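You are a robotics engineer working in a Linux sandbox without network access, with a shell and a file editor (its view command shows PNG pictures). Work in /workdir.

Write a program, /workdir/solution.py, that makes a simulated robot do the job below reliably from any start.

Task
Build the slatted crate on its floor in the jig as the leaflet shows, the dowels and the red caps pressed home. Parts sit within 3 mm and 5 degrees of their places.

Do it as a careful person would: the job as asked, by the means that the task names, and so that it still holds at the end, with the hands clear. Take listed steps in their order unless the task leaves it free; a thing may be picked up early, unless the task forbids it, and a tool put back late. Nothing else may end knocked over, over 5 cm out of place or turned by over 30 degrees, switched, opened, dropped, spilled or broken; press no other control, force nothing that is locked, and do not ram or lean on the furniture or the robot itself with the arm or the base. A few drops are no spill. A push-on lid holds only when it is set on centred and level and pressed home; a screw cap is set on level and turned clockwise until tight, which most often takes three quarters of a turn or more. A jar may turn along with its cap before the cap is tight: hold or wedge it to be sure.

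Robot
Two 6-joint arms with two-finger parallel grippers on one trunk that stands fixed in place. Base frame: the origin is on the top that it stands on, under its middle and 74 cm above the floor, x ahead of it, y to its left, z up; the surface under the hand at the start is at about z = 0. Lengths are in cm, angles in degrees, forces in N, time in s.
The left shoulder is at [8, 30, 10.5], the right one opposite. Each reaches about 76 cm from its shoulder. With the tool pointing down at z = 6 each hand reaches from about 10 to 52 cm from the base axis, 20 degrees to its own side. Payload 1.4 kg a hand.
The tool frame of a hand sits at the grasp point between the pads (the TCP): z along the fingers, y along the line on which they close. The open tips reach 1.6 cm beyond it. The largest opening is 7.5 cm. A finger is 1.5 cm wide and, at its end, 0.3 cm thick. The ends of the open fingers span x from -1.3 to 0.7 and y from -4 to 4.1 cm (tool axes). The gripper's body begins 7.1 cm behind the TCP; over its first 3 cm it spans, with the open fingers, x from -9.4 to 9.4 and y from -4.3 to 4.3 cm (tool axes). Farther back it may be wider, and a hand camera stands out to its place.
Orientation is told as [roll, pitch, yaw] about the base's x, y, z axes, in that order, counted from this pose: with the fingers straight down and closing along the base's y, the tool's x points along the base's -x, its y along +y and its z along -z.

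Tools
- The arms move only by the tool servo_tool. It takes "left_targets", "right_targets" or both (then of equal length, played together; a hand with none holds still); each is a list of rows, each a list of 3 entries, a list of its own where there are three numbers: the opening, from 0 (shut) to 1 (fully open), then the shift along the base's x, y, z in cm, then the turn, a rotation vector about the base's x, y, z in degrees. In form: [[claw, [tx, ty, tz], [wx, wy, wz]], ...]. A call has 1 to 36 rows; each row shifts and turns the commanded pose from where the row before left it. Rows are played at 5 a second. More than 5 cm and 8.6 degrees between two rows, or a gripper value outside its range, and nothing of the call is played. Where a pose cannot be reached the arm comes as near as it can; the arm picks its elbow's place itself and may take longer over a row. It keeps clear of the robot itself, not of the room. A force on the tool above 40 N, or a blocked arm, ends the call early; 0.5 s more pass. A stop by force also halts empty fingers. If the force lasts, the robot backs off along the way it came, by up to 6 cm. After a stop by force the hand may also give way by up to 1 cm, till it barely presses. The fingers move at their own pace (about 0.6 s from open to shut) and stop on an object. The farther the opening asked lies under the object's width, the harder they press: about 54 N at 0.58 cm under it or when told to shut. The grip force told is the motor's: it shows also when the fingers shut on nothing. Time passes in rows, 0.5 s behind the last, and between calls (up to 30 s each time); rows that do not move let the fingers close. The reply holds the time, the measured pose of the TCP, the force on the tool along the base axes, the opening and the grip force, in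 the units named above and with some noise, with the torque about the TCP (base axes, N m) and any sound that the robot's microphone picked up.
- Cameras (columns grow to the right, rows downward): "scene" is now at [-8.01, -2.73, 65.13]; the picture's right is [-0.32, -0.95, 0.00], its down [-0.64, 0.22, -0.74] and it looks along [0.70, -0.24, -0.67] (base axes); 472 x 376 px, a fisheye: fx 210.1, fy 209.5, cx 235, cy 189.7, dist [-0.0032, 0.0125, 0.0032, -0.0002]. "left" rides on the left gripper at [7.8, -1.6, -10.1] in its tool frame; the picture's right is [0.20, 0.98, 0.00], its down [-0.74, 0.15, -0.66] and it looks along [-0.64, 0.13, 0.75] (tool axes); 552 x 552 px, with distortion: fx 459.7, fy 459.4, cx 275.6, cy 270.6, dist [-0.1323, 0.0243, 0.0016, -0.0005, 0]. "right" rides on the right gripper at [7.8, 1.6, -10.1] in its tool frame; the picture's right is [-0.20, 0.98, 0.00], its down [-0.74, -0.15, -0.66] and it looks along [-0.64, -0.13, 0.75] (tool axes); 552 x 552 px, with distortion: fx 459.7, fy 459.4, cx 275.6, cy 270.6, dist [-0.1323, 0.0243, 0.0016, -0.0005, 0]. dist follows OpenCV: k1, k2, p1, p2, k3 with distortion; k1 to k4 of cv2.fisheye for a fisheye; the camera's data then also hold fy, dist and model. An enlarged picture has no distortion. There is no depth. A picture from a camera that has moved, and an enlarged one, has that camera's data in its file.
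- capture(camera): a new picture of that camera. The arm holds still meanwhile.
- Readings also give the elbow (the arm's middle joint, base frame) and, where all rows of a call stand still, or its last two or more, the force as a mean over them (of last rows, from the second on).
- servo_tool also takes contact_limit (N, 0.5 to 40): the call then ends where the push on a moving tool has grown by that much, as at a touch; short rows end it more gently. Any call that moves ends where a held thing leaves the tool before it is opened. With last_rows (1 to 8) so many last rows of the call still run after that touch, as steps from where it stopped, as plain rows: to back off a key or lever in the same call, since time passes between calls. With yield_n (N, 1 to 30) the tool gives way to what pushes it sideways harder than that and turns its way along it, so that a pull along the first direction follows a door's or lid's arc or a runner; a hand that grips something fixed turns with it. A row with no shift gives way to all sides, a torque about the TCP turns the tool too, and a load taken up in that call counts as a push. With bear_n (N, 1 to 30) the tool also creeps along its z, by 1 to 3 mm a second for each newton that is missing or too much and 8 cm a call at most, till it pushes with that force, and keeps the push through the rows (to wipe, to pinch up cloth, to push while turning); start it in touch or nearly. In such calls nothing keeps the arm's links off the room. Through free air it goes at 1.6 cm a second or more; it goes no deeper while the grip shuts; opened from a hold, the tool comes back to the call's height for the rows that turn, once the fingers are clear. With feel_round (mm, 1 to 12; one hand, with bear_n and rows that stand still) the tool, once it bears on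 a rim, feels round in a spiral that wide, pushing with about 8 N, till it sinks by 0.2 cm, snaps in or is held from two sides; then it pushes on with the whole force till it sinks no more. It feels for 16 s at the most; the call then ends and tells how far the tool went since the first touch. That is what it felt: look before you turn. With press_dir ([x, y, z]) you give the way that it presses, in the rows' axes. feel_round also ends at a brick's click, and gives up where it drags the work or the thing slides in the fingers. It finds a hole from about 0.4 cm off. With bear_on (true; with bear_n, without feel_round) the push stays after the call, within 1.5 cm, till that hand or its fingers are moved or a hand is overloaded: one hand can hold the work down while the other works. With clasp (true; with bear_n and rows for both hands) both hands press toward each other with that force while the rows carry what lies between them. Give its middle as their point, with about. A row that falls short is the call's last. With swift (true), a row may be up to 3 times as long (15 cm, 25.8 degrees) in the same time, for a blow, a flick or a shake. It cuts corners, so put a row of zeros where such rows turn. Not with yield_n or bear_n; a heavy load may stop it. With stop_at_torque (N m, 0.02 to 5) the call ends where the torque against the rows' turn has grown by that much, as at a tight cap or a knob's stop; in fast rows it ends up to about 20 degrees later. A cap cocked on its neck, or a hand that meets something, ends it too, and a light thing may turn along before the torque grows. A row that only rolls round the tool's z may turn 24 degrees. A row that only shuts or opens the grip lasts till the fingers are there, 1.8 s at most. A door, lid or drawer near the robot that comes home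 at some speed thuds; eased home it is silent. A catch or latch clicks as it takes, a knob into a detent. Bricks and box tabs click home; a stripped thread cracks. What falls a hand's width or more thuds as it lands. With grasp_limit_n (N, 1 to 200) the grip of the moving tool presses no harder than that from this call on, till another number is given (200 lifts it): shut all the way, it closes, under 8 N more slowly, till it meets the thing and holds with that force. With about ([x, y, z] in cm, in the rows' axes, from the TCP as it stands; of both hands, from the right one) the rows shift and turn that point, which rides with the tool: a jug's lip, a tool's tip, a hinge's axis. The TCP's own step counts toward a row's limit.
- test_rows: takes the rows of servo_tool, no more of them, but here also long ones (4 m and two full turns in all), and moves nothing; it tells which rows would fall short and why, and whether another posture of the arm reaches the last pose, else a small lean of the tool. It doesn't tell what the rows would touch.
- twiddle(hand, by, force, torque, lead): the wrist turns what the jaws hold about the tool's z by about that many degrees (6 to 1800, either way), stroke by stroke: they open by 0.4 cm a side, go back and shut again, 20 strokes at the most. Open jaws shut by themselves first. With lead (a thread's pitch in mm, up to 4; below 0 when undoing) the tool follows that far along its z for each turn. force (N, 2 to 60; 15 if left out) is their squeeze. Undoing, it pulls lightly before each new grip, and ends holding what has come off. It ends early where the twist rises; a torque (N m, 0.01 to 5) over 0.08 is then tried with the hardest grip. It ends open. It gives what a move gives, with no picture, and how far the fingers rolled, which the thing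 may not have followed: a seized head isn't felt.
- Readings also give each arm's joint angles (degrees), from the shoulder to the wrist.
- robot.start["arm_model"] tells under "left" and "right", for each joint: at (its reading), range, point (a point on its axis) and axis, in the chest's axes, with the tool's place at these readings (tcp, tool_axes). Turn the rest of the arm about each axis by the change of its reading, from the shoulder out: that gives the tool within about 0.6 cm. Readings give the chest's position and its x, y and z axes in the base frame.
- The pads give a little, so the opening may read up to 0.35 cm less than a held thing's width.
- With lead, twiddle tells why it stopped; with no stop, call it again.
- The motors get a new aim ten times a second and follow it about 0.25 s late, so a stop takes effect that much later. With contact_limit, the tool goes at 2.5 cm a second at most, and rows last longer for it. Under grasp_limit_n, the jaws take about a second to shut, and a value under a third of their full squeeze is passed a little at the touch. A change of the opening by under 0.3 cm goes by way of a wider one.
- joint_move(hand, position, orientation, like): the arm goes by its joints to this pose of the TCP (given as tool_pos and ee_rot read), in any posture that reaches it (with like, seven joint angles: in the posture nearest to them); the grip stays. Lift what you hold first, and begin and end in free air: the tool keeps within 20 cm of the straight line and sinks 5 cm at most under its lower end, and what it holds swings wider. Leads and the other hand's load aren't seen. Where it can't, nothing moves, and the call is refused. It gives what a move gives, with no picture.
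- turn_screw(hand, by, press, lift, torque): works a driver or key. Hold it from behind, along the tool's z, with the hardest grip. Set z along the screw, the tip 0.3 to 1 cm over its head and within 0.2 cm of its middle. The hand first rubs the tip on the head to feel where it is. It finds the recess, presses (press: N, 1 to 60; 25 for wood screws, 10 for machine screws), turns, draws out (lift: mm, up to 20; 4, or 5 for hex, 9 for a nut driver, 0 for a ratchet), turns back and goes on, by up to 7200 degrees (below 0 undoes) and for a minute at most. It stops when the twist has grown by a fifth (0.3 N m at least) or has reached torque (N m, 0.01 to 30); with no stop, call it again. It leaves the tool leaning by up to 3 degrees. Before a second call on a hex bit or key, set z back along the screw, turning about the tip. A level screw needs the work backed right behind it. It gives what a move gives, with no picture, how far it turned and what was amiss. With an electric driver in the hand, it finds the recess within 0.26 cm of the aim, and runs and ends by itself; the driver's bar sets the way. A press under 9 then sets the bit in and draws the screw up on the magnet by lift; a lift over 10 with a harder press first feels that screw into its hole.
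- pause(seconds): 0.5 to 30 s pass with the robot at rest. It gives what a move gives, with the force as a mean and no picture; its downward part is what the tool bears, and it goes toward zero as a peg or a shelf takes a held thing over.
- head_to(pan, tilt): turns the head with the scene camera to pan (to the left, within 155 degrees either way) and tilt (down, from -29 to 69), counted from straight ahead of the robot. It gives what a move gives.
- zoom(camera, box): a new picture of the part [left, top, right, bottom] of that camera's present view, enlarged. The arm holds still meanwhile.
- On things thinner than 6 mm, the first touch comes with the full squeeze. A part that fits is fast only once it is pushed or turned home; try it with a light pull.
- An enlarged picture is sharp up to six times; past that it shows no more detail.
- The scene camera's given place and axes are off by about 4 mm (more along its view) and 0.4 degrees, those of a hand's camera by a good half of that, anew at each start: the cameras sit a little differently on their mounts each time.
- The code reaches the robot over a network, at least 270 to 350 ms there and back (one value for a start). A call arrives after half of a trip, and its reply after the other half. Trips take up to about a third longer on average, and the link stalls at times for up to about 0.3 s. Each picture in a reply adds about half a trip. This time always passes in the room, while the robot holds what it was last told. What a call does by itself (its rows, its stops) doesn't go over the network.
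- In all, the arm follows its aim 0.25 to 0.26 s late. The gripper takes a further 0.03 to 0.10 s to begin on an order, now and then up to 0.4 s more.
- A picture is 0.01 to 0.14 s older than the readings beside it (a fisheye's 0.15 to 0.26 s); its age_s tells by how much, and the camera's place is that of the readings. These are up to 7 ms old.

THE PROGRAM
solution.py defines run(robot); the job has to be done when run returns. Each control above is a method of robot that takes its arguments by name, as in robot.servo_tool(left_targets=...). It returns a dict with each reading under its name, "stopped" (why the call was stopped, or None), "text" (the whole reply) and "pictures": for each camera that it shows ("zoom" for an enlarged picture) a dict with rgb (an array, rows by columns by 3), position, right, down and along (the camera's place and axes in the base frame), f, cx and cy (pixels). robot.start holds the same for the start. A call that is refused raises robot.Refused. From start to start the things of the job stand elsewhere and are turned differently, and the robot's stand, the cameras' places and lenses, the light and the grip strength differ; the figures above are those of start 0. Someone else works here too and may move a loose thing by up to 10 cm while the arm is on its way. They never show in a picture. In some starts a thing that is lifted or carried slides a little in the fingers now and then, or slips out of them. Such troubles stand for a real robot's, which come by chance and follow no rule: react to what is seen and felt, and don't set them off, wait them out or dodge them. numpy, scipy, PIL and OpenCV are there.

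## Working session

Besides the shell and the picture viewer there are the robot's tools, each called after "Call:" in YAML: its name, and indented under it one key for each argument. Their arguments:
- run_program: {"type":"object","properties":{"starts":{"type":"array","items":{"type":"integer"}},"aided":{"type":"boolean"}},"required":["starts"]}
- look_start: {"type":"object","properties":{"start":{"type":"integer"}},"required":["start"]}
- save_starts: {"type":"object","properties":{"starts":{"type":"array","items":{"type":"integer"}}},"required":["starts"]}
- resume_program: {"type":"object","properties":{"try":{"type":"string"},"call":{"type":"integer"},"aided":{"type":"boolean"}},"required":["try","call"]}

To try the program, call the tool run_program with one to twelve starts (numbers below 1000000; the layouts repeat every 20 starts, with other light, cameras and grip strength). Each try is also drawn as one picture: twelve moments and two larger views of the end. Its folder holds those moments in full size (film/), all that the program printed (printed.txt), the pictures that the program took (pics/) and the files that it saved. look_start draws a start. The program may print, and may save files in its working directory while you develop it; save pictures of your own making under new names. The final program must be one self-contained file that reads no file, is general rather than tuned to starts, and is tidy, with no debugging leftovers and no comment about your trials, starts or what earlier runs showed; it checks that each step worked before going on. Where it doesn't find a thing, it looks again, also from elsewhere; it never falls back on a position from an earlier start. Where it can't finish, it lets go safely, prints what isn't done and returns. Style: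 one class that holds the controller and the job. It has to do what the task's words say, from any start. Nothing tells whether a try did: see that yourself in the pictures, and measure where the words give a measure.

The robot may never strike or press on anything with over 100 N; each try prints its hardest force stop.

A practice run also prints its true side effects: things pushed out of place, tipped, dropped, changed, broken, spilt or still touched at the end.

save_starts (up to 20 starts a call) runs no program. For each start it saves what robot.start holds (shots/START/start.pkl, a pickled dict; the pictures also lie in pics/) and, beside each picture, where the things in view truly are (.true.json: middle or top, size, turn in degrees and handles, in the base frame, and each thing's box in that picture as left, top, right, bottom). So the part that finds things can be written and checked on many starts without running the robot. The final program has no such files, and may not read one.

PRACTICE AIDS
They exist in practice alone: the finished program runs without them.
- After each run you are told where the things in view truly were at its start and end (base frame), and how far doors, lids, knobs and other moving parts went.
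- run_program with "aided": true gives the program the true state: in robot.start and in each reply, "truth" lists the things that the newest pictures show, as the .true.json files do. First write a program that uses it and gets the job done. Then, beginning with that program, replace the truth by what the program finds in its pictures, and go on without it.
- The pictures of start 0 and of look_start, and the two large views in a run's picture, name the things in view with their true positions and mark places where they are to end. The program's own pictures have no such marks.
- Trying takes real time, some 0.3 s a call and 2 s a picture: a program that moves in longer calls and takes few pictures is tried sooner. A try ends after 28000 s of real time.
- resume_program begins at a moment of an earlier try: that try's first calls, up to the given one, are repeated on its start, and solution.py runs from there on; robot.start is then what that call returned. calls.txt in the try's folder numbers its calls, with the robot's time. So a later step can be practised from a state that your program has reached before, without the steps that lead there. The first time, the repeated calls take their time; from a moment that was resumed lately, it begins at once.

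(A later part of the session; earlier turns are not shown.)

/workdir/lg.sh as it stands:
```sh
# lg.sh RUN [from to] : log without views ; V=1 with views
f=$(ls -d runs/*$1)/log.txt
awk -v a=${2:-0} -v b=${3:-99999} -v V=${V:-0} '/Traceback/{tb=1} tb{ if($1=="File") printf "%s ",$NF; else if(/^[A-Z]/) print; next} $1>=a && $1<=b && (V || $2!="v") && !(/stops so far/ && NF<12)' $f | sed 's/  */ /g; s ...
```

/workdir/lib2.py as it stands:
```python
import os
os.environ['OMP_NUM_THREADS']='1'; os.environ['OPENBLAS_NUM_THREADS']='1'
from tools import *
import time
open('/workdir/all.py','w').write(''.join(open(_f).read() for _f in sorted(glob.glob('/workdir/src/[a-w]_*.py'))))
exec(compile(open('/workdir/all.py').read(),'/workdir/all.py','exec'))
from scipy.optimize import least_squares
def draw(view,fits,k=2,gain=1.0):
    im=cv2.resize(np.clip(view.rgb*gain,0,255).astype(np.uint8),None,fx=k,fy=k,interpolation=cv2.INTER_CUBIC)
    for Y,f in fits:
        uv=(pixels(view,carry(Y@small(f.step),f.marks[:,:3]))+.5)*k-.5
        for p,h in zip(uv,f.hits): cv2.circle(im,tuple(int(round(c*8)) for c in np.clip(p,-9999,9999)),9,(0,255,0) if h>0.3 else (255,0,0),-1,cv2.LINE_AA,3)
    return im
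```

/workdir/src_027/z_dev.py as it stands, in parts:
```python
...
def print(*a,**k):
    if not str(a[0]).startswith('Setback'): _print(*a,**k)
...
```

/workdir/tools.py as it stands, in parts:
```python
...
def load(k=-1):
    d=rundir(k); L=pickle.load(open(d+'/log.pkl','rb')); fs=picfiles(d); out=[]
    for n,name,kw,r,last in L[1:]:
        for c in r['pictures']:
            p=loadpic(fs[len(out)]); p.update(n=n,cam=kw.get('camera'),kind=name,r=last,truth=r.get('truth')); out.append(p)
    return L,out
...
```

```bash
cd /workdir; V=1 W=260 sh lg.sh 027_start501 895 1035 | grep -v "would fall"
```

```text
896 settled [0.1 0.2 -0.4]
897 v 897 l l12:69 f0:58 h1:75 h2:70 s3:59 g9:63 s13:61 d16:70 | l12[0,0,0] d14[0,0,-11] d15[0,0,0] d16[0,0,-1] d17[0,0,-1]
899 v 898 r f0:72 s3:56 s4:54 s5:66 l10:46X16 d14:45 d16:67 d17:67 g18:61 | l12[0,0,0] d14[0,0,-11] d15[0,0,0] d16[0,0,-1] d17[0,0,-1]
899 v 899 s f0:75 s3:74 s4:64 s5:76 g9:70 l10:57 l11:54 d14:61 d15:64 d16:57 g18:66 | l12[0,-1,0] d14[0,0,-11] d15[0,0,0] d16[0,0,-1] d17[0,0,-1]
899 v load [np.float64(0.45), np.float64(0.7)]
899 line_up [0.1 -0.2 -0.7] [-0.1 -0. -0. ]
900 feed [-0.5 0.1 0.6] [-4.3, 1.2, -2.1]
901 v 901 l l12:70 f0:61 h1:74 h2:70 s3:62 g9:66 s13:63 d16:69 | l12[0,0,-1] d14[0,0,-11] d15[1,0,0] d16[0,0,-1] d17[0,0,-1]
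903 v 902 r f0:72 s3:58 s4:57 s5:67 l10:43X16 d14:44 d16:68 d17:65 g18:62 | l12[0,0,-1] d14[0,0,-11] d15[1,0,0] d16[0,0,-1] d17[0,0,-1]
903 v 903 s f0:72 s3:77 s4:64 s5:75 g9:69 l10:57 l11:52 d14:56 d15:62 d16:59 g18:68 | l12[0,0,-1] d14[1,0,-11] d15[1,0,0] d16[0,0,-1] d17[0,0,-1]
903 v load [np.float64(0.48), np.float64(0.66)]
903 entered 0 [-0.8 0.2 -3.8]
903 entered 1 [-0.7 0.6 -13.4]
905 let down 0.4 [-0. 0.4 0.9] [5.0, -0.5, 1.0]
909 v 909 s f0:70 s3:81 s4:63 s5:69 g9:68 l10:56 l11:63 s13:59 d14:42 d15:64 d16:59 d17:68 g18:57 | d14[0,0,-11] d15[1,0,0] d16[0,0,-1] d17[0,0,-1]
910 v 910 l f0:70 h1:70 h2:72 s3:69 g9:64 s13:62 d16:70 d17:73 | d14[0,0,-11] d15[1,0,0] d16[0,0,-1] d17[0,0,-1]
911 v 911 r f0:71 s3:54 s4:50 s5:66 l10:39X16 d14:19X38 d16:68 d17:41 g18:52 | d14[0,0,-11] d15[1,0,0] d16[0,0,-1] d17[0,0,-1]
911 home 0 [np.float64(0.72), np.float64(0.77), np.float64(0.56)] [0.2 -0.1 -0.3] [0.6 -0.1 -0.2]
911 fit [('long', [2, 3], 6.4)] === t 1607.2 real 2556
911 pick left long [24.2 62.8 1.2] cost 6.0 gap 4.4 at [0.1 0.8 0. ] pitch/roll [2.9 0.5] q [-65. 24. 100. 57. 94. 111.]
914 v 914 l | d14[0,0,-11] d15[1,0,0] d16[0,0,-1] d17[0,0,-1]
916 v 916 l | d14[0,0,-11] d15[1,0,0] d16[0,0,-1] d17[0,0,-1]
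921 v 921 s f0:71 s3:81 s4:64 s5:69 g9:68 l10:56 l11:63 l12:73 s13:62 d14:46 d15:66 d16:54 d17:72 g18:57 | d14[0,0,-11] d15[1,0,0] d16[0,0,-1] d17[0,0,-1] l20[1,0,1]
927 v 927 l l20:61 h2:72 s3:65 g9:72 l10:60 l12:56 s13:55 d16:34X13 d17:61 g18:49 | d14[0,0,-11] d15[1,0,0] d16[0,0,-1] d17[0,0,-1] l20[1,-1,0]
929 v 928 r f0:68 s3:65 s4:52 s5:68 c6:79 c7:83 c8:81 g9:66 l12:84 d14:42 d16:61 | d14[0,0,-11] d15[1,0,0] d16[0,0,-1] d17[0,0,-1] l20[1,-1,-1]
929 v 929 s f0:64 h1:77 s3:76 s4:60 s5:59 g9:64 l11:56 l12:75 d14:46 d15:66 d16:65 d17:77 g18:55 | d14[0,0,-11] d15[1,0,0] d16[0,0,-1] d17[0,0,-1] l20[0,-1,0]
929 v load [np.float64(0.69), np.float64(0.77)]
929 insert left
934 settled [0. -0.1 -0.5]
935 v 935 l l20:54 h2:45 s3:64 g9:68 l10:61 l12:58 s13:59 d17:69 g18:48 | d14[0,0,-11] d15[1,0,0] d16[0,0,-1] d17[0,0,0] l20[-1,-1,0]
937 v 936 r f0:64 s3:66 s4:54 s5:65 c7:82 c8:82 g9:67 l12:80 d14:43 d16:64 | d14[0,0,-11] d15[1,0,0] d16[0,0,-1] d17[0,0,0] l20[-1,-1,0]
937 v 937 s f0:63 h1:78 s3:77 s4:60 s5:62 g9:67 l11:57 l12:75 d14:46 d15:65 d16:67 d17:78 g18:57 | d14[0,0,-11] d15[1,0,0] d16[0,0,-1] d17[0,0,0] l20[0,-1,0]
937 v load [np.float64(0.71), np.float64(0.75)]
937 line_up [-0.5 -0.5 -1.2] [-0.2 0.6 0.4]
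943 feed [0. 0.2 1. ] [-0.7, 1.2, 1.6]
944 v 944 l l20:55 h2:63 s3:58 g9:70 l10:61 l12:58 s13:63 d17:67 g18:45 | d14[0,0,-11] d15[1,0,0] d16[0,0,-1] d17[0,0,0] l20[0,-1,-1]
944 entered 3 [-1.3 -0.4 -3.5]
944 insert left
946 settled [0.1 0.1 0.6]
947 v 947 l l20:56 h2:41X13 s3:57 g9:67 l10:53 l12:57 s13:62 d17:67 g18:53 | d14[0,0,-11] d15[1,0,0] d16[0,-1,-1] d17[-1,0,0] l20[0,-1,0]
949 v 948 r f0:63 s3:67 s4:58 s5:63 c7:83 c8:82 g9:64 l12:81 d14:43 | d14[0,0,-11] d15[1,0,0] d16[1,-1,-1] d17[0,0,0] l20[1,-1,0]
949 v 949 s f0:60 h1:81 s3:84 s4:64 s5:63 g9:69 l10:58 l11:66 l12:74 d14:47 d15:52 d16:74 d17:78 g18:56 | d14[1,0,-11] d15[1,0,0] d16[0,-1,-1] d17[0,0,0] l20[0,-1,0]
949 v load [np.float64(0.71), np.float64(0.75)]
949 line_up [-1.2 0.7 0.5] [-0.1 -0.1 -0.1]
951 feed [-0.1 -0.1 -1.1] [1.0, -1.3, 2.5]
952 v 952 l l20:60 s3:48 g9:62 l10:44X21 l12:73 s13:63 g18:49 | d14[0,0,-11] d15[1,0,0] d16[0,0,-1] d17[0,0,0] l20[1,0,0]
954 v 953 r f0:67 s3:68 s4:59 s5:63 c7:85 c8:83 g9:64 l12:80 d14:43 d16:32X18 | d14[1,0,-11] d15[1,0,0] d16[0,0,-1] d17[0,0,0] l20[1,0,0]
954 v 954 s s3:84 s4:70 g9:68 l10:59 l11:63 l12:73 d14:47 d16:41X22 d17:79 g18:57 | d14[1,0,-11] d15[1,0,0] d16[0,0,-1] d17[0,0,0] l20[1,-1,0]
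954 v load [np.float64(0.76), np.float64(0.75)]
954 entered 2 [-0.3 0.4 -6.1]
954 entered 3 [0.5 0.8 -21.1]
956 let down 0.5 [-0.3 0.4 0.7] [1.2, 1.2, 2.3]
960 v 960 s f0:62 h1:86 s3:75 s4:63 s5:69 g9:65 l10:58 l11:64 l12:75 d14:45 d16:26X36 d17:78 g18:54 | d14[0,0,-11] d15[0,-1,0] d16[0,-1,-1] d17[0,0,0]
961 v 961 l g9:45 l11:46X12 s13:53 d16:45 d17:0X29 g18:34X13 | d14[0,0,-11] d15[0,-1,0] d16[0,-1,-1] d17[0,0,0]
962 v 962 r f0:67 s3:60 s4:57 s5:59 c8:84 g9:60 l12:78 d14:43 d15:46 d16:25X36 | d14[0,0,-11] d15[0,-1,0] d16[0,-1,-1] d17[0,0,0]
962 home 1.5 [np.float64(0.7), None, False] [-2.7 0.2 10.8] [-0.1 1.8 24.7]
962 pick left long [29.1 10. 11.8] cost 0.3 gap 4.4 at [0.2 0. 1.2] pitch/roll [13.3 -0. ] q [40. 7. 96. 69. 79. -49.]
964 SETBACK there is no clear path for the left arm @ fit regrip pick travel
966 fit [('long', [2, 3], 6.4)] === t 1719.7 real 2840
967 v 967 s f0:59 h1:86 s3:39X21 s4:38X43 s5:57 g9:43X18 l10:43 l11:65 l12:75 d14:47 d15:35X26 d16:14X19 d17:78 g18:53 | d14[0,0,-11] d15[0,-3,0] d16[-1,0,-1] d17[0,0,0]
968 v 968 l h2:80 s3:51 g9:58 l12:71 s13:56 g18:50 | d14[0,0,-11] d15[0,-3,0] d16[-1,0,-1] d17[0,0,0]
968 home 1.5 [np.float64(0.47), False] [-2.6 -1.6 10.7] [-0.1 5.1 52.8]
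968 pick left long [29.1 10.1 13.2] cost 0.6 gap 4.4 at [0.3 0. 1.3] pitch/roll [25. -0.] q [35. 0. 101. 65. 69. -53.]
971 v 971 l f0:67 h1:79 h2:71 s3:41 c8:80 l10:54 l12:66 s13:47 d17:68 g18:45X18 | d14[0,0,-11] d15[0,-2,0] d16[-1,0,-1] d17[0,0,0]
974 v 974 l | d14[0,0,-11] d15[0,-2,0] d16[-1,0,-1] d17[0,0,0]
979 ! ['stops so far: 1, the hardest at 42 N', 'stopped in row 8 (left hand): the force on the tool passed its limit at 42 N (the readings are from after the stop); the commanded pose is now the measured one']
979 SETBACK the left arm stopped (stopped in row 8 (left hand): the force on the tool passed its limit at 42 N (the readings are from after the stop); the commanded pose is now the measured one) @ fit drive_home let_down glide follow play
982 fit [('long', [2, 3], 6.4)] === t 1751.1 real 2982
983 v 983 s f0:62 h1:86 s3:54 s4:63 s5:59 g9:43 l10:54 l11:58 l12:54 s13:39X17 d14:40X32 d15:61 d16:26X35 d17:52 g18:42X26 | d14[0,-1,-11] d15[0,0,0] d16[-2,1,-1] d17[-2,0,0]
984 v 984 l f0:62 h1:79 h2:70 s3:59 c8:83 l10:49 l12:11X39 s13:58 d16:3X39 d17:18X38 g18:29X22 | d14[0,-1,-11] d15[0,0,0] d16[-2,1,-1] d17[-2,0,0]
984 home 1.5 [np.float64(0.62), None] [0.6 2.7 -32.6] [1.8 3.1 -28.9]
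984 fit [('handle', [0, 2], 8.0)] === t 1751.1 real 2985
984 pick left handle [38.8 -16.2 0.8] cost 5.6 gap 3.6 at [-3.4 0.1 1.3] pitch/roll [39.7 -6.1] q [52. 59. 46. 47. 59. -52.]
986 v 986 l | d14[0,-1,-11] d15[-1,0,0] d16[-9,1,-1] d17[-3,0,0]
988 v 988 l | d14[0,-1,-11] d15[-1,0,0] d16[-9,1,-1] d17[-3,0,0]
994 v 994 s f0:70 h1:75 l11:36X18 s13:35X17 d16:49 l20:26X36 | h1[0,0,-1] d14[0,-1,-11] d15[-1,0,0] d16[-10,1,-1] d17[-3,0,0]
999 v 999 l h1:44 l12:44X22 | h1[0,-1,0] d14[0,-1,-11] d15[-1,0,0] d16[-10,1,-1] d17[-3,0,0]
1001 v 1000 r s4:61 s5:67 g9:38X33 l12:26X57 d14:44 d15:48/9 l20:8X41 | h1[0,-1,0] d14[0,-1,-11] d15[0,0,0] d16[-10,1,-1] d17[-3,0,0]
1001 v 1001 s f0:48 s4:53 s5:51 g9:42X21 l10:48 l11:52 l12:21X51 d16:48 g18:31X32 l20:13X62 | h1[0,-1,0] d14[0,-1,-11] d15[0,0,0] d16[-10,1,-1] d17[-3,0,0]
1001 v load [np.float64(0.64), np.float64(0.7)]
1001 insert left
1007 settled [-0.3 0.2 -0.3]
1008 v 1008 l h1:44 l12:48 | h1[0,-1,-1] d14[0,-1,-11] d15[0,0,0] d16[-10,1,-1] d17[-3,0,0]
1010 v 1009 r s4:61 s5:69 g9:41X33 l12:26X57 d14:71 d15:57 l20:10X40 | h1[0,-1,-1] d14[0,-1,-11] d15[0,0,0] d16[-10,1,-1] d17[-3,0,0]
1010 v 1010 s f0:48 s4:54 s5:52 g9:43X21 l10:50 l11:53 l12:22X50 d16:46 g18:31X32 l20:15X71 | h1[0,0,-1] d14[0,-1,-11] d15[0,0,0] d16[-10,1,-1] d17[-3,0,0]
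1010 v load [np.float64(0.61), np.float64(0.69)]
1010 line_up [-0.4 0.4 -0.6] [-0.2 0.2 0.2]
1012 feed [-0.4 0.3 0. ] [-2.7, 1.5, -1.1]
1013 v 1013 l h1:44 l12:40X25 | h1[0,1,-1] d14[0,-1,-11] d15[0,0,0] d16[-8,1,-1] d17[-5,0,-1]
1013 entered 0 [-0.5 0. -5.3]
1013 insert left
1019 settled [0.1 -0.1 0.5]
1020 v 1020 l h1:45 l12:33X25 | h1[0,0,0] d14[0,0,-11] d15[1,0,0] d16[-7,1,-1] d17[-6,0,-1]
1022 v 1021 r s4:64 s5:67 g9:36X32 l12:21X58 d14:70 d15:60 l20:15X42 | h1[0,0,0] d14[-1,0,-11] d15[0,0,0] d16[-7,1,-1] d17[-6,0,-1]
1022 v 1022 s f0:53 s4:62 s5:57 g9:27X34 l10:41 l11:46 l12:25X50 d16:34X36 g18:26X32 l20:16X62 | h1[0,0,0] d14[-1,0,-11] d15[1,0,0] d16[-7,1,-1] d17[-6,0,-1]
1022 v load [np.float64(0.62), np.float64(0.67)]
1022 line_up [-0.2 0.1 0.5] [-0.3 0.3 -0. ]
1023 feed [-1.4 0.5 -0.2] [0.7, 0.6, 1.1]
1024 v 1024 l h1:44 l12:43X23 g18:44X15 | h1[0,-1,0] d14[0,0,-11] d15[0,0,0] d16[-7,1,-1] d17[-6,0,-1]
1026 v 1025 r s4:66 s5:63 g9:42 l12:19X56 d14:15X19 d15:49X13 l20:16X42 | h1[0,-1,0] d14[0,0,-11] d15[1,0,0] d16[-6,1,-1] d17[-6,0,-1]
1026 v 1026 s f0:56 s4:64 s5:54 g9:32X36 l10:42 l11:51 l12:17X47 d16:25X36 g18:23X32 l20:15X63 | h1[0,-1,0] d14[0,0,-11] d15[1,0,0] d16[-5,1,-1] d17[-5,0,-1]
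1026 v load [np.float64(0.62), np.float64(0.68)]
1026 entered 2 [-1.3 0.6 -5. ]
1026 entered 0 [-1.1 0.3 -17.8]
1028 let down 0.2 [0.3 1.2 2. ] [-1.1, 2.0, 4.6]
1032 v 1032 s f0:65 s3:56/14 s4:69 s5:59 g9:32X44 l10:40 l11:40 l12:25X61 s13:38X17 d14:53 d16:36X36 d17:40X34 g18:28X40 l20:22X67 | d14[1,0,-11] d15[1,-1,0] d16[-8,0,-1] d17[-8,1,-1]
1033 v 1033 l | d14[1,0,-11] d15[1,-1,0] d16[-8,0,-1] d17[-8,1,-1]
1034 v 1034 r s4:66 s5:64 g9:32X33 l12:17X50 d14:36/11X26 d15:68 l20:17X30 | d14[1,0,-11] d15[1,-1,0] d16[-8,0,-1] d17[-8,1,-1]
1034 home 1.5 [np.float64(0.39), None, False] [-0.5 1.6 -41.6] [3.9 3. -28.2]
1034 fit [('handle', [1, 3], 8.0)] === t 1830.2 real 3305
1034 pick right handle [58.6 -31.2 0.8] cost 1.6 gap 4.4 at [-0.4 0. 1.3] pitch/roll [25. 0.1] q [-3. 48. 63. 46. 83. -15.]
```

```bash
cd /workdir; python vv.py 027_start501 916 953 954 960 962 967 974 983 984 raw=1 cols=3 size=500
```

```text
(no output)
```

View /workdir/v/a.png

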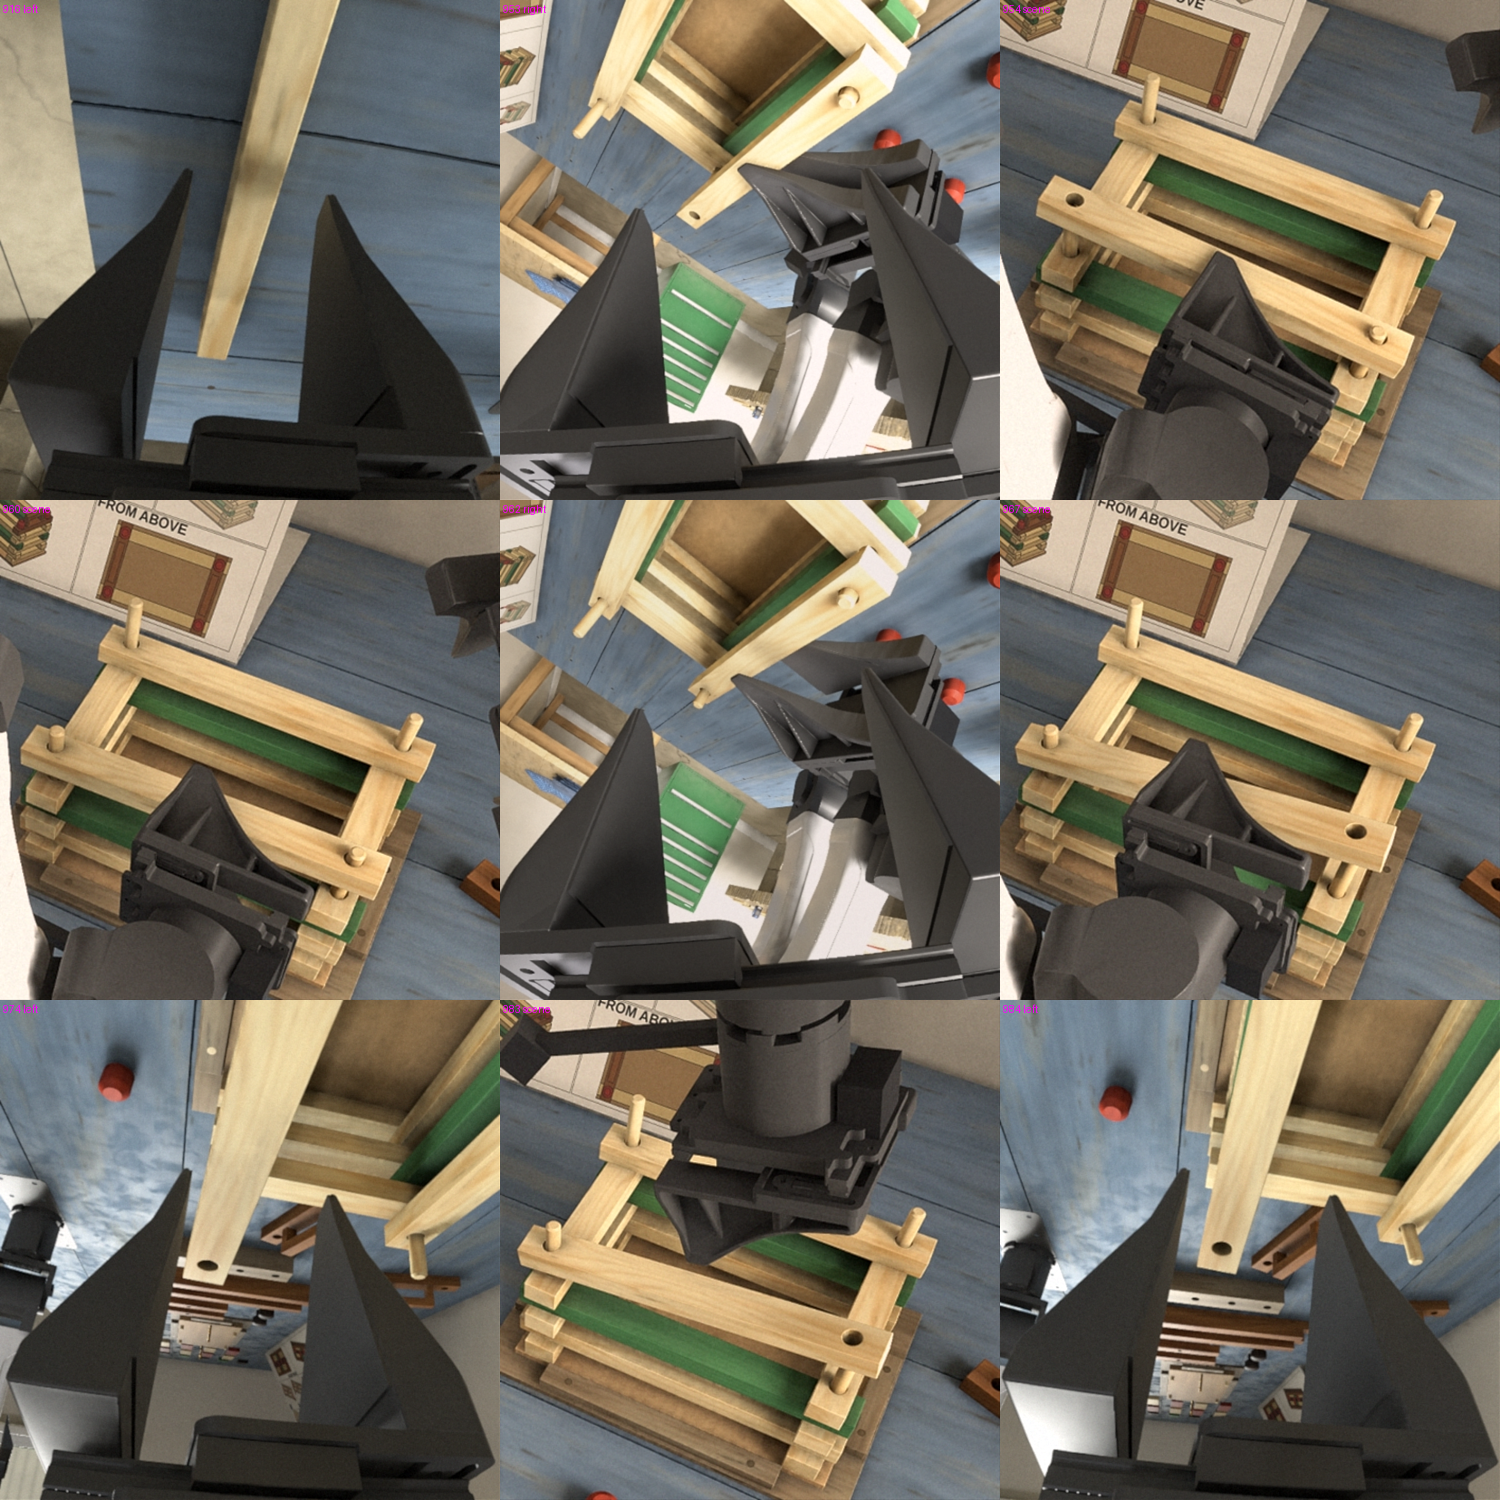

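```bash
cd /workdir; cat src/e_grips.py
```

```text
# ---------------------------------------------------------------- ways to hold the parts
# A hold is the pose of the tool in the frame of the part.

TIP_CLEARANCE = 0.3
PRESS_PITCH = 10.4 * DEG                                          # a push straight down then runs through the wrist
PITCHES = np.array([-25, -15, -5, 3, 10, 15, 20, 25, 30, 35, 40]) * DEG
SLIGHT_LEANS = [(-6, 0), (6, 0)]                                  # the tool's roll and skew against a bar, in degrees
STEEP_LEANS = SLIGHT_LEANS + [(-12, 0), (12, 0)]
ALL_LEANS = STEEP_LEANS + [(-17, 0), (17, 0), *itertools.product((-10, -5, 0, 5, 10), (-32, -20, 20, 32))]


def skimming(T, gap, level):
    """The tool pose moved up or down until its lowest fingertip is just clear of a level."""
    return shifted(T, (level + TIP_CLEARANCE - carry(T, gripper("left", gap).tips)[:, 2].min()) * EZ)


def middle_of(shape):
    return (shape.hull.min(0) + shape.hull.max(0)) / 2


def is_fallen(shape, T):
    """Whether a part in this pose lies on its side or on its head."""
    return T[2, 2] < (abs(T[2, 1]) if shape.reach else 0.7)


def width_in(shape, hold):
    return round(np.ptp(shape.hull[:, 2 if abs(hold[2, 1]) > 0.7 else 1]), 1)


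def holds(shape, T):
    """The holds of a part that lies in this pose, each with its cost, the best first."""
    found = fallen_holds(shape, T) if is_fallen(shape, T) else upright_holds(shape)
    return sorted(found, key=lambda entry: entry[0])


def upright_holds(shape):
    for pitch in np.r_[PITCHES, np.array([46, 53, 60]) * DEG] if shape.name == "dowel" else PITCHES:
        cost = abs(pitch - PRESS_PITCH) / (20 * DEG)
        if shape.name == "dowel":
            for extra, height in ((0, 8.2), (0.7, 10.3)):
                yield 2 * min(cost, 0.75 + cost / 4) + extra, aimed((0, 0, height), 0, pitch)
        elif shape.name == "cap":
            yield 2 * cost, skimming(aimed((-math.sin(pitch), 0, 0), 0, pitch), 2.4, 0.1)
        else:
            for along in np.arange(-shape.reach, shape.reach + 1, 2):
                T = aimed((along - math.sin(pitch), 0, 0), 0, pitch)
                yield cost + (along / 3.5) ** 2, skimming(T, 2.4, -SLAT_THICK / 2)


def fallen_holds(shape, T):
    """Holds from above on a fallen part. They cost the less, the more they come from its top."""
    if shape.reach:
        length, up = EX, max((EY, -EY, -EZ), key=lambda axis: T[2, :3] @ axis)
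    elif T[2, 2] < -0.7:
        length, up = EX, -EZ
    else:
        length, up = EZ, unit(T[2, :3] * [1, 1, 0])
    for way, pitch in itertools.product((length, -length), np.r_[-40 * DEG, -33 * DEG, PITCHES]):
        lying = pose(np.array([way, np.cross(up, way), up]).T, middle_of(shape))
        half = carry(inverse(lying), shape.hull).max(0)
        for along in {"dowel": (-4.2, -2.5, 0, 2.5, 4.2), "cap": (0,)}.get(shape.name, (-2.5, 0, 2.5)):
            tool = aimed((along - math.sin(pitch), 0, 0), 0, pitch)
            hold = lying @ skimming(tool, 2.4, -half[2] - 0.22 * (shape.name == "dowel"))
            if shape.name == "dowel":
                yield 5 - abs(along) / 2 + 2 * hold[2, 2] * np.sign(along * way[2]), hold
            else:
                yield 3 + abs(along) / 3 + 3 * hold[2, 2] + abs(pitch - PRESS_PITCH) / 2, hold


def alike(shape, T):
    """The poses in which a part, with the same side up, looks as in this one."""
    count = 2 if shape.reach else 24
    return [T @ hinge(2, 2 * math.pi * k / count) for k in range(count)]


def turned_over(shape, T):
    return T @ hinge(0, math.pi, 2 * middle_of(shape))


def grasps(shape, T, hold, leans):
    """Tool poses, with their costs, from which the fingers close to about this hold.

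    A bar may be taken with the tool rolled or skewed, which reaches farther but holds it less surely.
    """
    poses = [T] if is_fallen(shape, T) and T[2, 2] > -0.7 else alike(shape, T)
    found = [(0.0, U @ hold) for U in poses]
    if is_fallen(shape, T):
        length = T[:3, 0 if shape.reach else 2]
        pads = carry(T @ hold, EZ)
        level = carry(T @ hold, gripper("left", 2.4).tips)[:, 2].min() - TIP_CLEARANCE
        for roll in (-16, -8, 8, 16):
            tool = pose(turn(length * roll * DEG), pads) @ shifted(T @ hold, -pads)
            found.append((abs(roll) / 6, skimming(tool, width_in(shape, hold) + 1.2, level)))
    elif shape.reach:
        for U, (roll, skew) in itertools.product(poses, leans):
            lean = hinge(2, skew * DEG, hold[:3, 3] + hold[:3, 2]) @ hinge(0, roll * DEG)
            level = -SLAT_THICK / 2 - abs(roll) / 150
            tool = skimming(lean @ pose(hold[:3, :3], -hold[:3, 2]), 7.0 if skew else 3.6, level)
            found.append((abs(roll) / 4 + abs(skew) / 6, U @ tool))
    return found


def letting_go(shape, hold):
    """The pose over the table's origin in which to let go of a part: as upright as the hand's bulk allows."""
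    axis, body = unit(np.cross(EZ, hold[:3, 2])), gripper("left", width_in(shape, hold) + 1.0)
    if shape.reach:
        axis = np.sign(axis) * (np.abs(axis) == np.abs(axis).max())
    poses = [pose(turn(axis * tilt * DEG)) for tilt in range(0, 180, 3)]
    for T in [hinge(1, 90 * DEG) @ hinge(2, -heading(hold[:3, 2]))] if shape.name == "dowel" else poses:
        level = min(carry(T, shape.hull)[:, 2].min(), carry(T @ hold, body.tips)[:, 2].min())
        if carry(T @ hold, body.bulges)[:, 2].min() > level + 0.6 + 4 * (1 - T[2, 2]).clip(0, 0.2):
            break
    return shifted(T, -carry(T, middle_of(shape)) * [1, 1, 0] - level * EZ)


def strain(arm, q):
    """The cost of a posture near the joints' stops, with a stretched elbow or with a twisted wrist."""
    return (max(0.0, 1.6 - joint_room(arm, q) / (5 * DEG)) + max(0.0, 3.2 - q[2] / (20 * DEG))
            + abs(q[4] - math.pi / 2) + abs(q[5]) / 2)


def bar_pose(shape, here, there, end, roll=0.0):
    """The pose of a bar whose hole at this end opens underneath at here, the other toward there."""
    x = unit(here - there) * end
    y = unit(np.cross(EZ, x))
    R = turn(roll * x) @ np.array([x, y, np.cross(x, y)]).T
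    return pose(R, here - R @ (end * shape.reach, 0, -SLAT_THICK / 2))


def descent(T, *rises):
    """The track that comes straight down toward a pose, through these heights over it."""
    return [shifted(T, rise * EZ) for rise in rises]


def stroke(shape, start, end, side, tilt):
    """The track of a slat, one end raised, whose side pushes a cap over the table from start to end."""
    way = unit(end - start)
    T = hinge(2, heading(way) - side * math.pi / 2) @ hinge(1, -tilt)
    corner = carry(T, (-shape.reach - 2, side * SLAT_HALF_WIDTH, -SLAT_THICK / 2))
    overhang = min(2.0, 0.45 / math.tan(tilt)) * side * np.cross(EZ, way)
    T = shifted(T, overhang - CAP_RADIUS * way + 0.35 * EZ - corner)
    behind = start - 0.9 * way
    return [shifted(T, p) for p in (behind + 3 * EZ, *np.linspace(behind, end, 4), end - 1.5 * way + 2.5 * EZ)]


def upright(T, p):
    """The pose at p that differs least from T while its z axis points up."""
    axis = np.cross(T[:3, 2], EZ)
    return pose(turn(unit(axis) * math.atan2(size(axis), T[2, 2])) @ T[:3, :3], p)
```

```bash
cd /workdir; V=1 W=220 sh lg.sh 027_start519 80 118 | grep -v "would fall\|in reach"; sed -n 88,104p runs/027_start519/calls.txt | cut -c1-200; python vv.py 027_start519 88 91 92 93 103 104 105 cols=3 size=500
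```

```text
80 v 80 s s1:77 h2:75 h4:74 s6:82 d17:66 d18:64 d19:52 d20:46 | d17[0,0,0] d18[0,0,0] d19[0,0,0] d20[0,1,0]
80 slow plan_fetch 5
80 slow plan_rake 5
80 rake 38 t 154.4
80 pick left long [16.6 60.7 0.8] cost 6.5 gap 4.4 at [3.9 0. 1.2] pitch/roll [3.1 -0. ] q [-72. 30. 90. 57. 91. -4.]
82 v 82 l g11:75 l12:80 l13:39X23 | d17[0,0,0] d18[0,0,0] d19[0,0,0] d20[0,1,0]
84 v 84 l | d17[0,0,0] d18[0,0,0] d19[0,0,0] d20[0,1,0]
88 rake 4.7660778727226605 [12.7 24.3 0. ] [12. 14.1 4.2] [20.6 16.4 4.2] [2.5 -9.3 2.6]
91 v 91 l l16:70 h2:63 h4:70 s5:81 s6:77 c7:52 d17:61 d20:24X15 | l16[-1,0,0] d17[0,0,0] d18[0,0,0] d19[-1,0,0] d20[0,1,0]
94 v 94 s s5:87 s6:82 c7:83 c15:84 l16:73 | l16[0,0,0] d17[0,-1,0] d18[0,-1,0] d19[-1,0,0] d20[0,0,0]
97 set_down left
103 in hand {-6: 14, 0: 15, 6: 14, 12: 14, 18: 14}
103 v 99 l l16:10X30 l16:10X30 l16:22/16X22 l16:32X16 l16:34X15 l16:27X22 l16:76/16 l16:78 l16:77 l16:77 l16:77/14 l16:75/33X33 l16:25X19 l16:7X18 l16:4X18 l16:8X12 l16:78 g11:73 | l16[-1,-2,0] d17[0,-1,0] d18[0,-1,0] d1
108 v 108 l g11:74 l13:73 l16:82 | d17[0,-1,0] d18[0,-1,0] d19[-1,0,0] d20[0,0,0]
110 v 110 l f0:70 c14:1X42 c15:85 | d17[0,-1,0] d18[0,-1,0] d19[-1,0,0] d20[0,0,0]
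110 locate cap [20.4 26.4 0. ]
116 v 116 s f0:71 s3:80 h4:71 s5:86 s6:84 c7:83 c8:82 l9:80 g10:75 g11:77 l12:81 l13:77 c14:81 | d16[0,-1,0] d17[0,-1,0] d18[-1,0,0] d19[-1,0,0]
118 v 118 l f0:68 c7:72 c8:83 c14:82 | d16[0,-1,0] d17[0,-1,0] d18[-1,0,0] d19[-1,0,0]
118 located cap 28.259376675006692 [12.7 24.3 0.1] [1. -0. -0.] [0. -0. 1.] 0.6635673690626304
118 rake 38 t 252.2
118 pick left long [15. 63.1 0.8] cost 6.5 gap 4.4 at [3.9 -0. 1.2] pitch/roll [3. -0.] q [-75. 34. 84. 60. 91. -8.]
88 175.7 s capture
89 184.1 s servo_tool
90 185.8 s servo_tool
91 186.1 s capture
92 188.2 s head_to
93 188.6 s capture
94 189.1 s zoom
95 192.1 s servo_tool
96 196.8 s servo_tool
97 199.2 s servo_tool
98 207.4 s servo_tool
99 207.8 s capture
100 208.3 s capture
101 210.2 s head_to
102 210.5 s capture
103 211.0 s zoom
104 215.0 s servo_toolTraceback (most recent call last):
  File "/workdir/vv.py", line 23, in <module>
    vv(sys.argv[1],[int(a) for a in sys.argv[2:] if a.isdigit()],**kw)
    ~~^^^^^^^^^^^^^^^^^^^^^^^^^^^^^^^^^^^^^^^^^^^^^^^^^^^^^^^^^^^^^^^^
  File "/workdir/vv.py", line 6, in vv
    _,k,c,F=V[n]; view=make_view(loadpic(fs[k])); H,W=view.rgb.shape[:2]
            ~^^^
KeyError: 92
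```

View /workdir/v/a.png

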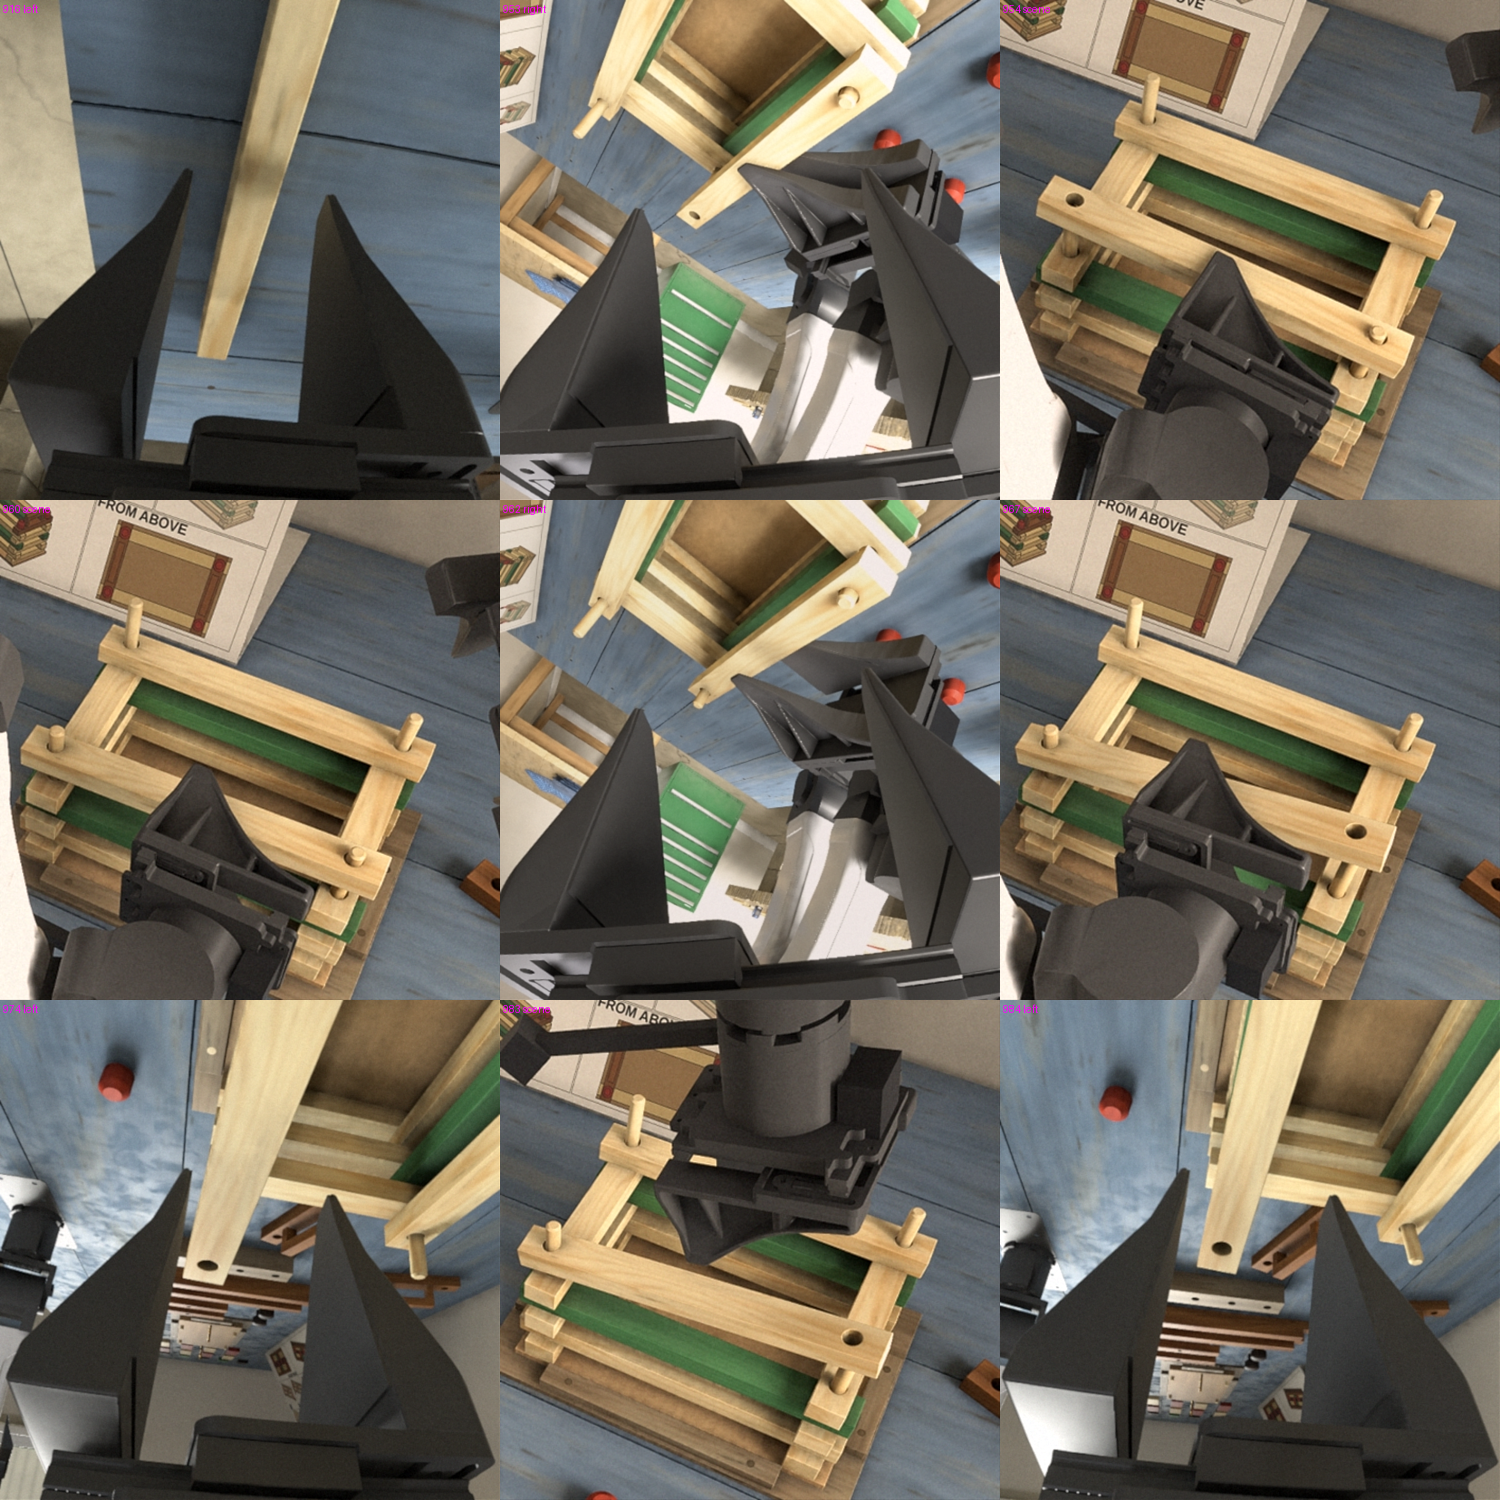

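```bash
cd /workdir; python vv.py 027_start519 91 94 116 118 cols=2 size=600 raw=1; python - <<'E'
import pickle,numpy as np
L=pickle.load(open('/workdir/runs/027_start519/log.pkl','rb'))
for n,c,kw,r,_ in L[89:99]:
    if c=='servo_tool': print(n,len(kw['left_targets']),r['left_tool_pos'],r['left_ee_rot'],r['left_wrist_force'],r['left_joint angles'])
E
grep -n "def stand_balls" -A22 src/a_geo.py; grep -n "def elbow_room" -B12 -A8 src/*.py | cut -d- -f3-
```

```text
89 36 [14.19, 8.41, 10.78] [-1.5, -24.1, -69.7] [4.9, -3.0, 1.7] [67.9, -22.1, 0.0, 126.9, 51.1, 87.7, -1.6]
90 4 [12.76, 8.65, 10.46] [-0.3, -23.8, -74.6] [4.3, -2.7, 0.8] [71.9, -23.4, 0.0, 128.3, 51.3, 88.6, -2.5]
95 10 [12.43, 9.01, 7.34] [-0.2, -23.2, -74.7] [4.6, -3.0, 3.3] [72.6, -23.2, 0.0, 135.2, 44.9, 89.0, -2.0]
96 19 [20.55, 11.88, 6.8] [-2.0, -21.4, -71.3] [-1.5, 2.7, -3.1] [48.0, -16.6, 0.0, 131.6, 45.9, 79.8, -22.0]
97 8 [19.22, 11.48, 9.5] [-2.0, -21.5, -71.3] [1.2, 0.8, -3.0] [51.4, -19.0, 0.0, 127.2, 52.1, 80.9, -18.8]
98 36 [15.62, 68.34, 7.17] [1.3, -6.3, 71.3] [-0.6, -4.3, 0.0] [-75.2, 32.1, 0.0, 74.7, 66.8, 90.9, -3.8]
352:def stand_balls():
353-    """Balls that cover the arms' base plates and the mast of the scene camera."""
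354-    plates = [lattice((-2.7, -9, 1), (2.7, 9, 1), 1.4) + foot for foot in FOOT.values()]
355-    columns = [lattice((0, 0, 3), (0, 0, 7), 2) + foot for foot in FOOT.values()]
356-    return np.r_[balls_at(np.concatenate(plates + [circle(20) * 4.3 + EZ]), 1.1),
357-                 balls_at(np.concatenate(columns + [np.linspace((0, 0, 3), (-13, 0, 60), 20)]), 3.6)]
358-
def own_balls(links):
    """Balls that cover the shoulder, the upper arm and, the last three, the elbow: what a hand can meet."""
    return np.r_[balls_at(carry(links[0], [(1.2, -1.3, -0.3), (1.2, 1.3, -0.3)]), 4.0),
                 balls_at(carry(links[1], np.outer(np.arange(0, 26, 3.5), EZ)), 3.3),
                 balls_at(carry(links[2], np.outer((0.1, 0.3, 0.5), FOREARM_END)), 4.0)]


def off_plates(points):
    """How far points on the table are from the plates under the arms' feet."""
    return np.min([size((np.abs(points - foot)[..., :2] - PLATE_HALF).clip(0)) for foot in FOOT.values()], 0)


src/a_geo.py:346:def elbow_room(points):
    """How far points on the table are outside the zone round the arms' feet in which no hand can grip."""
    return np.min([off_plates(points) - 3.2] + [size(points - foot) - 11.6 for foot in FOOT.values()], 0)


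@lru_cache(maxsize=None)
def stand_balls():
    """Balls that cover the arms' base plates and the mast of the scene camera."""
    plates = [lattice((-2.7, -9, 1), (2.7, 9, 1), 1.4) + foot for foot in FOOT.values()]
```

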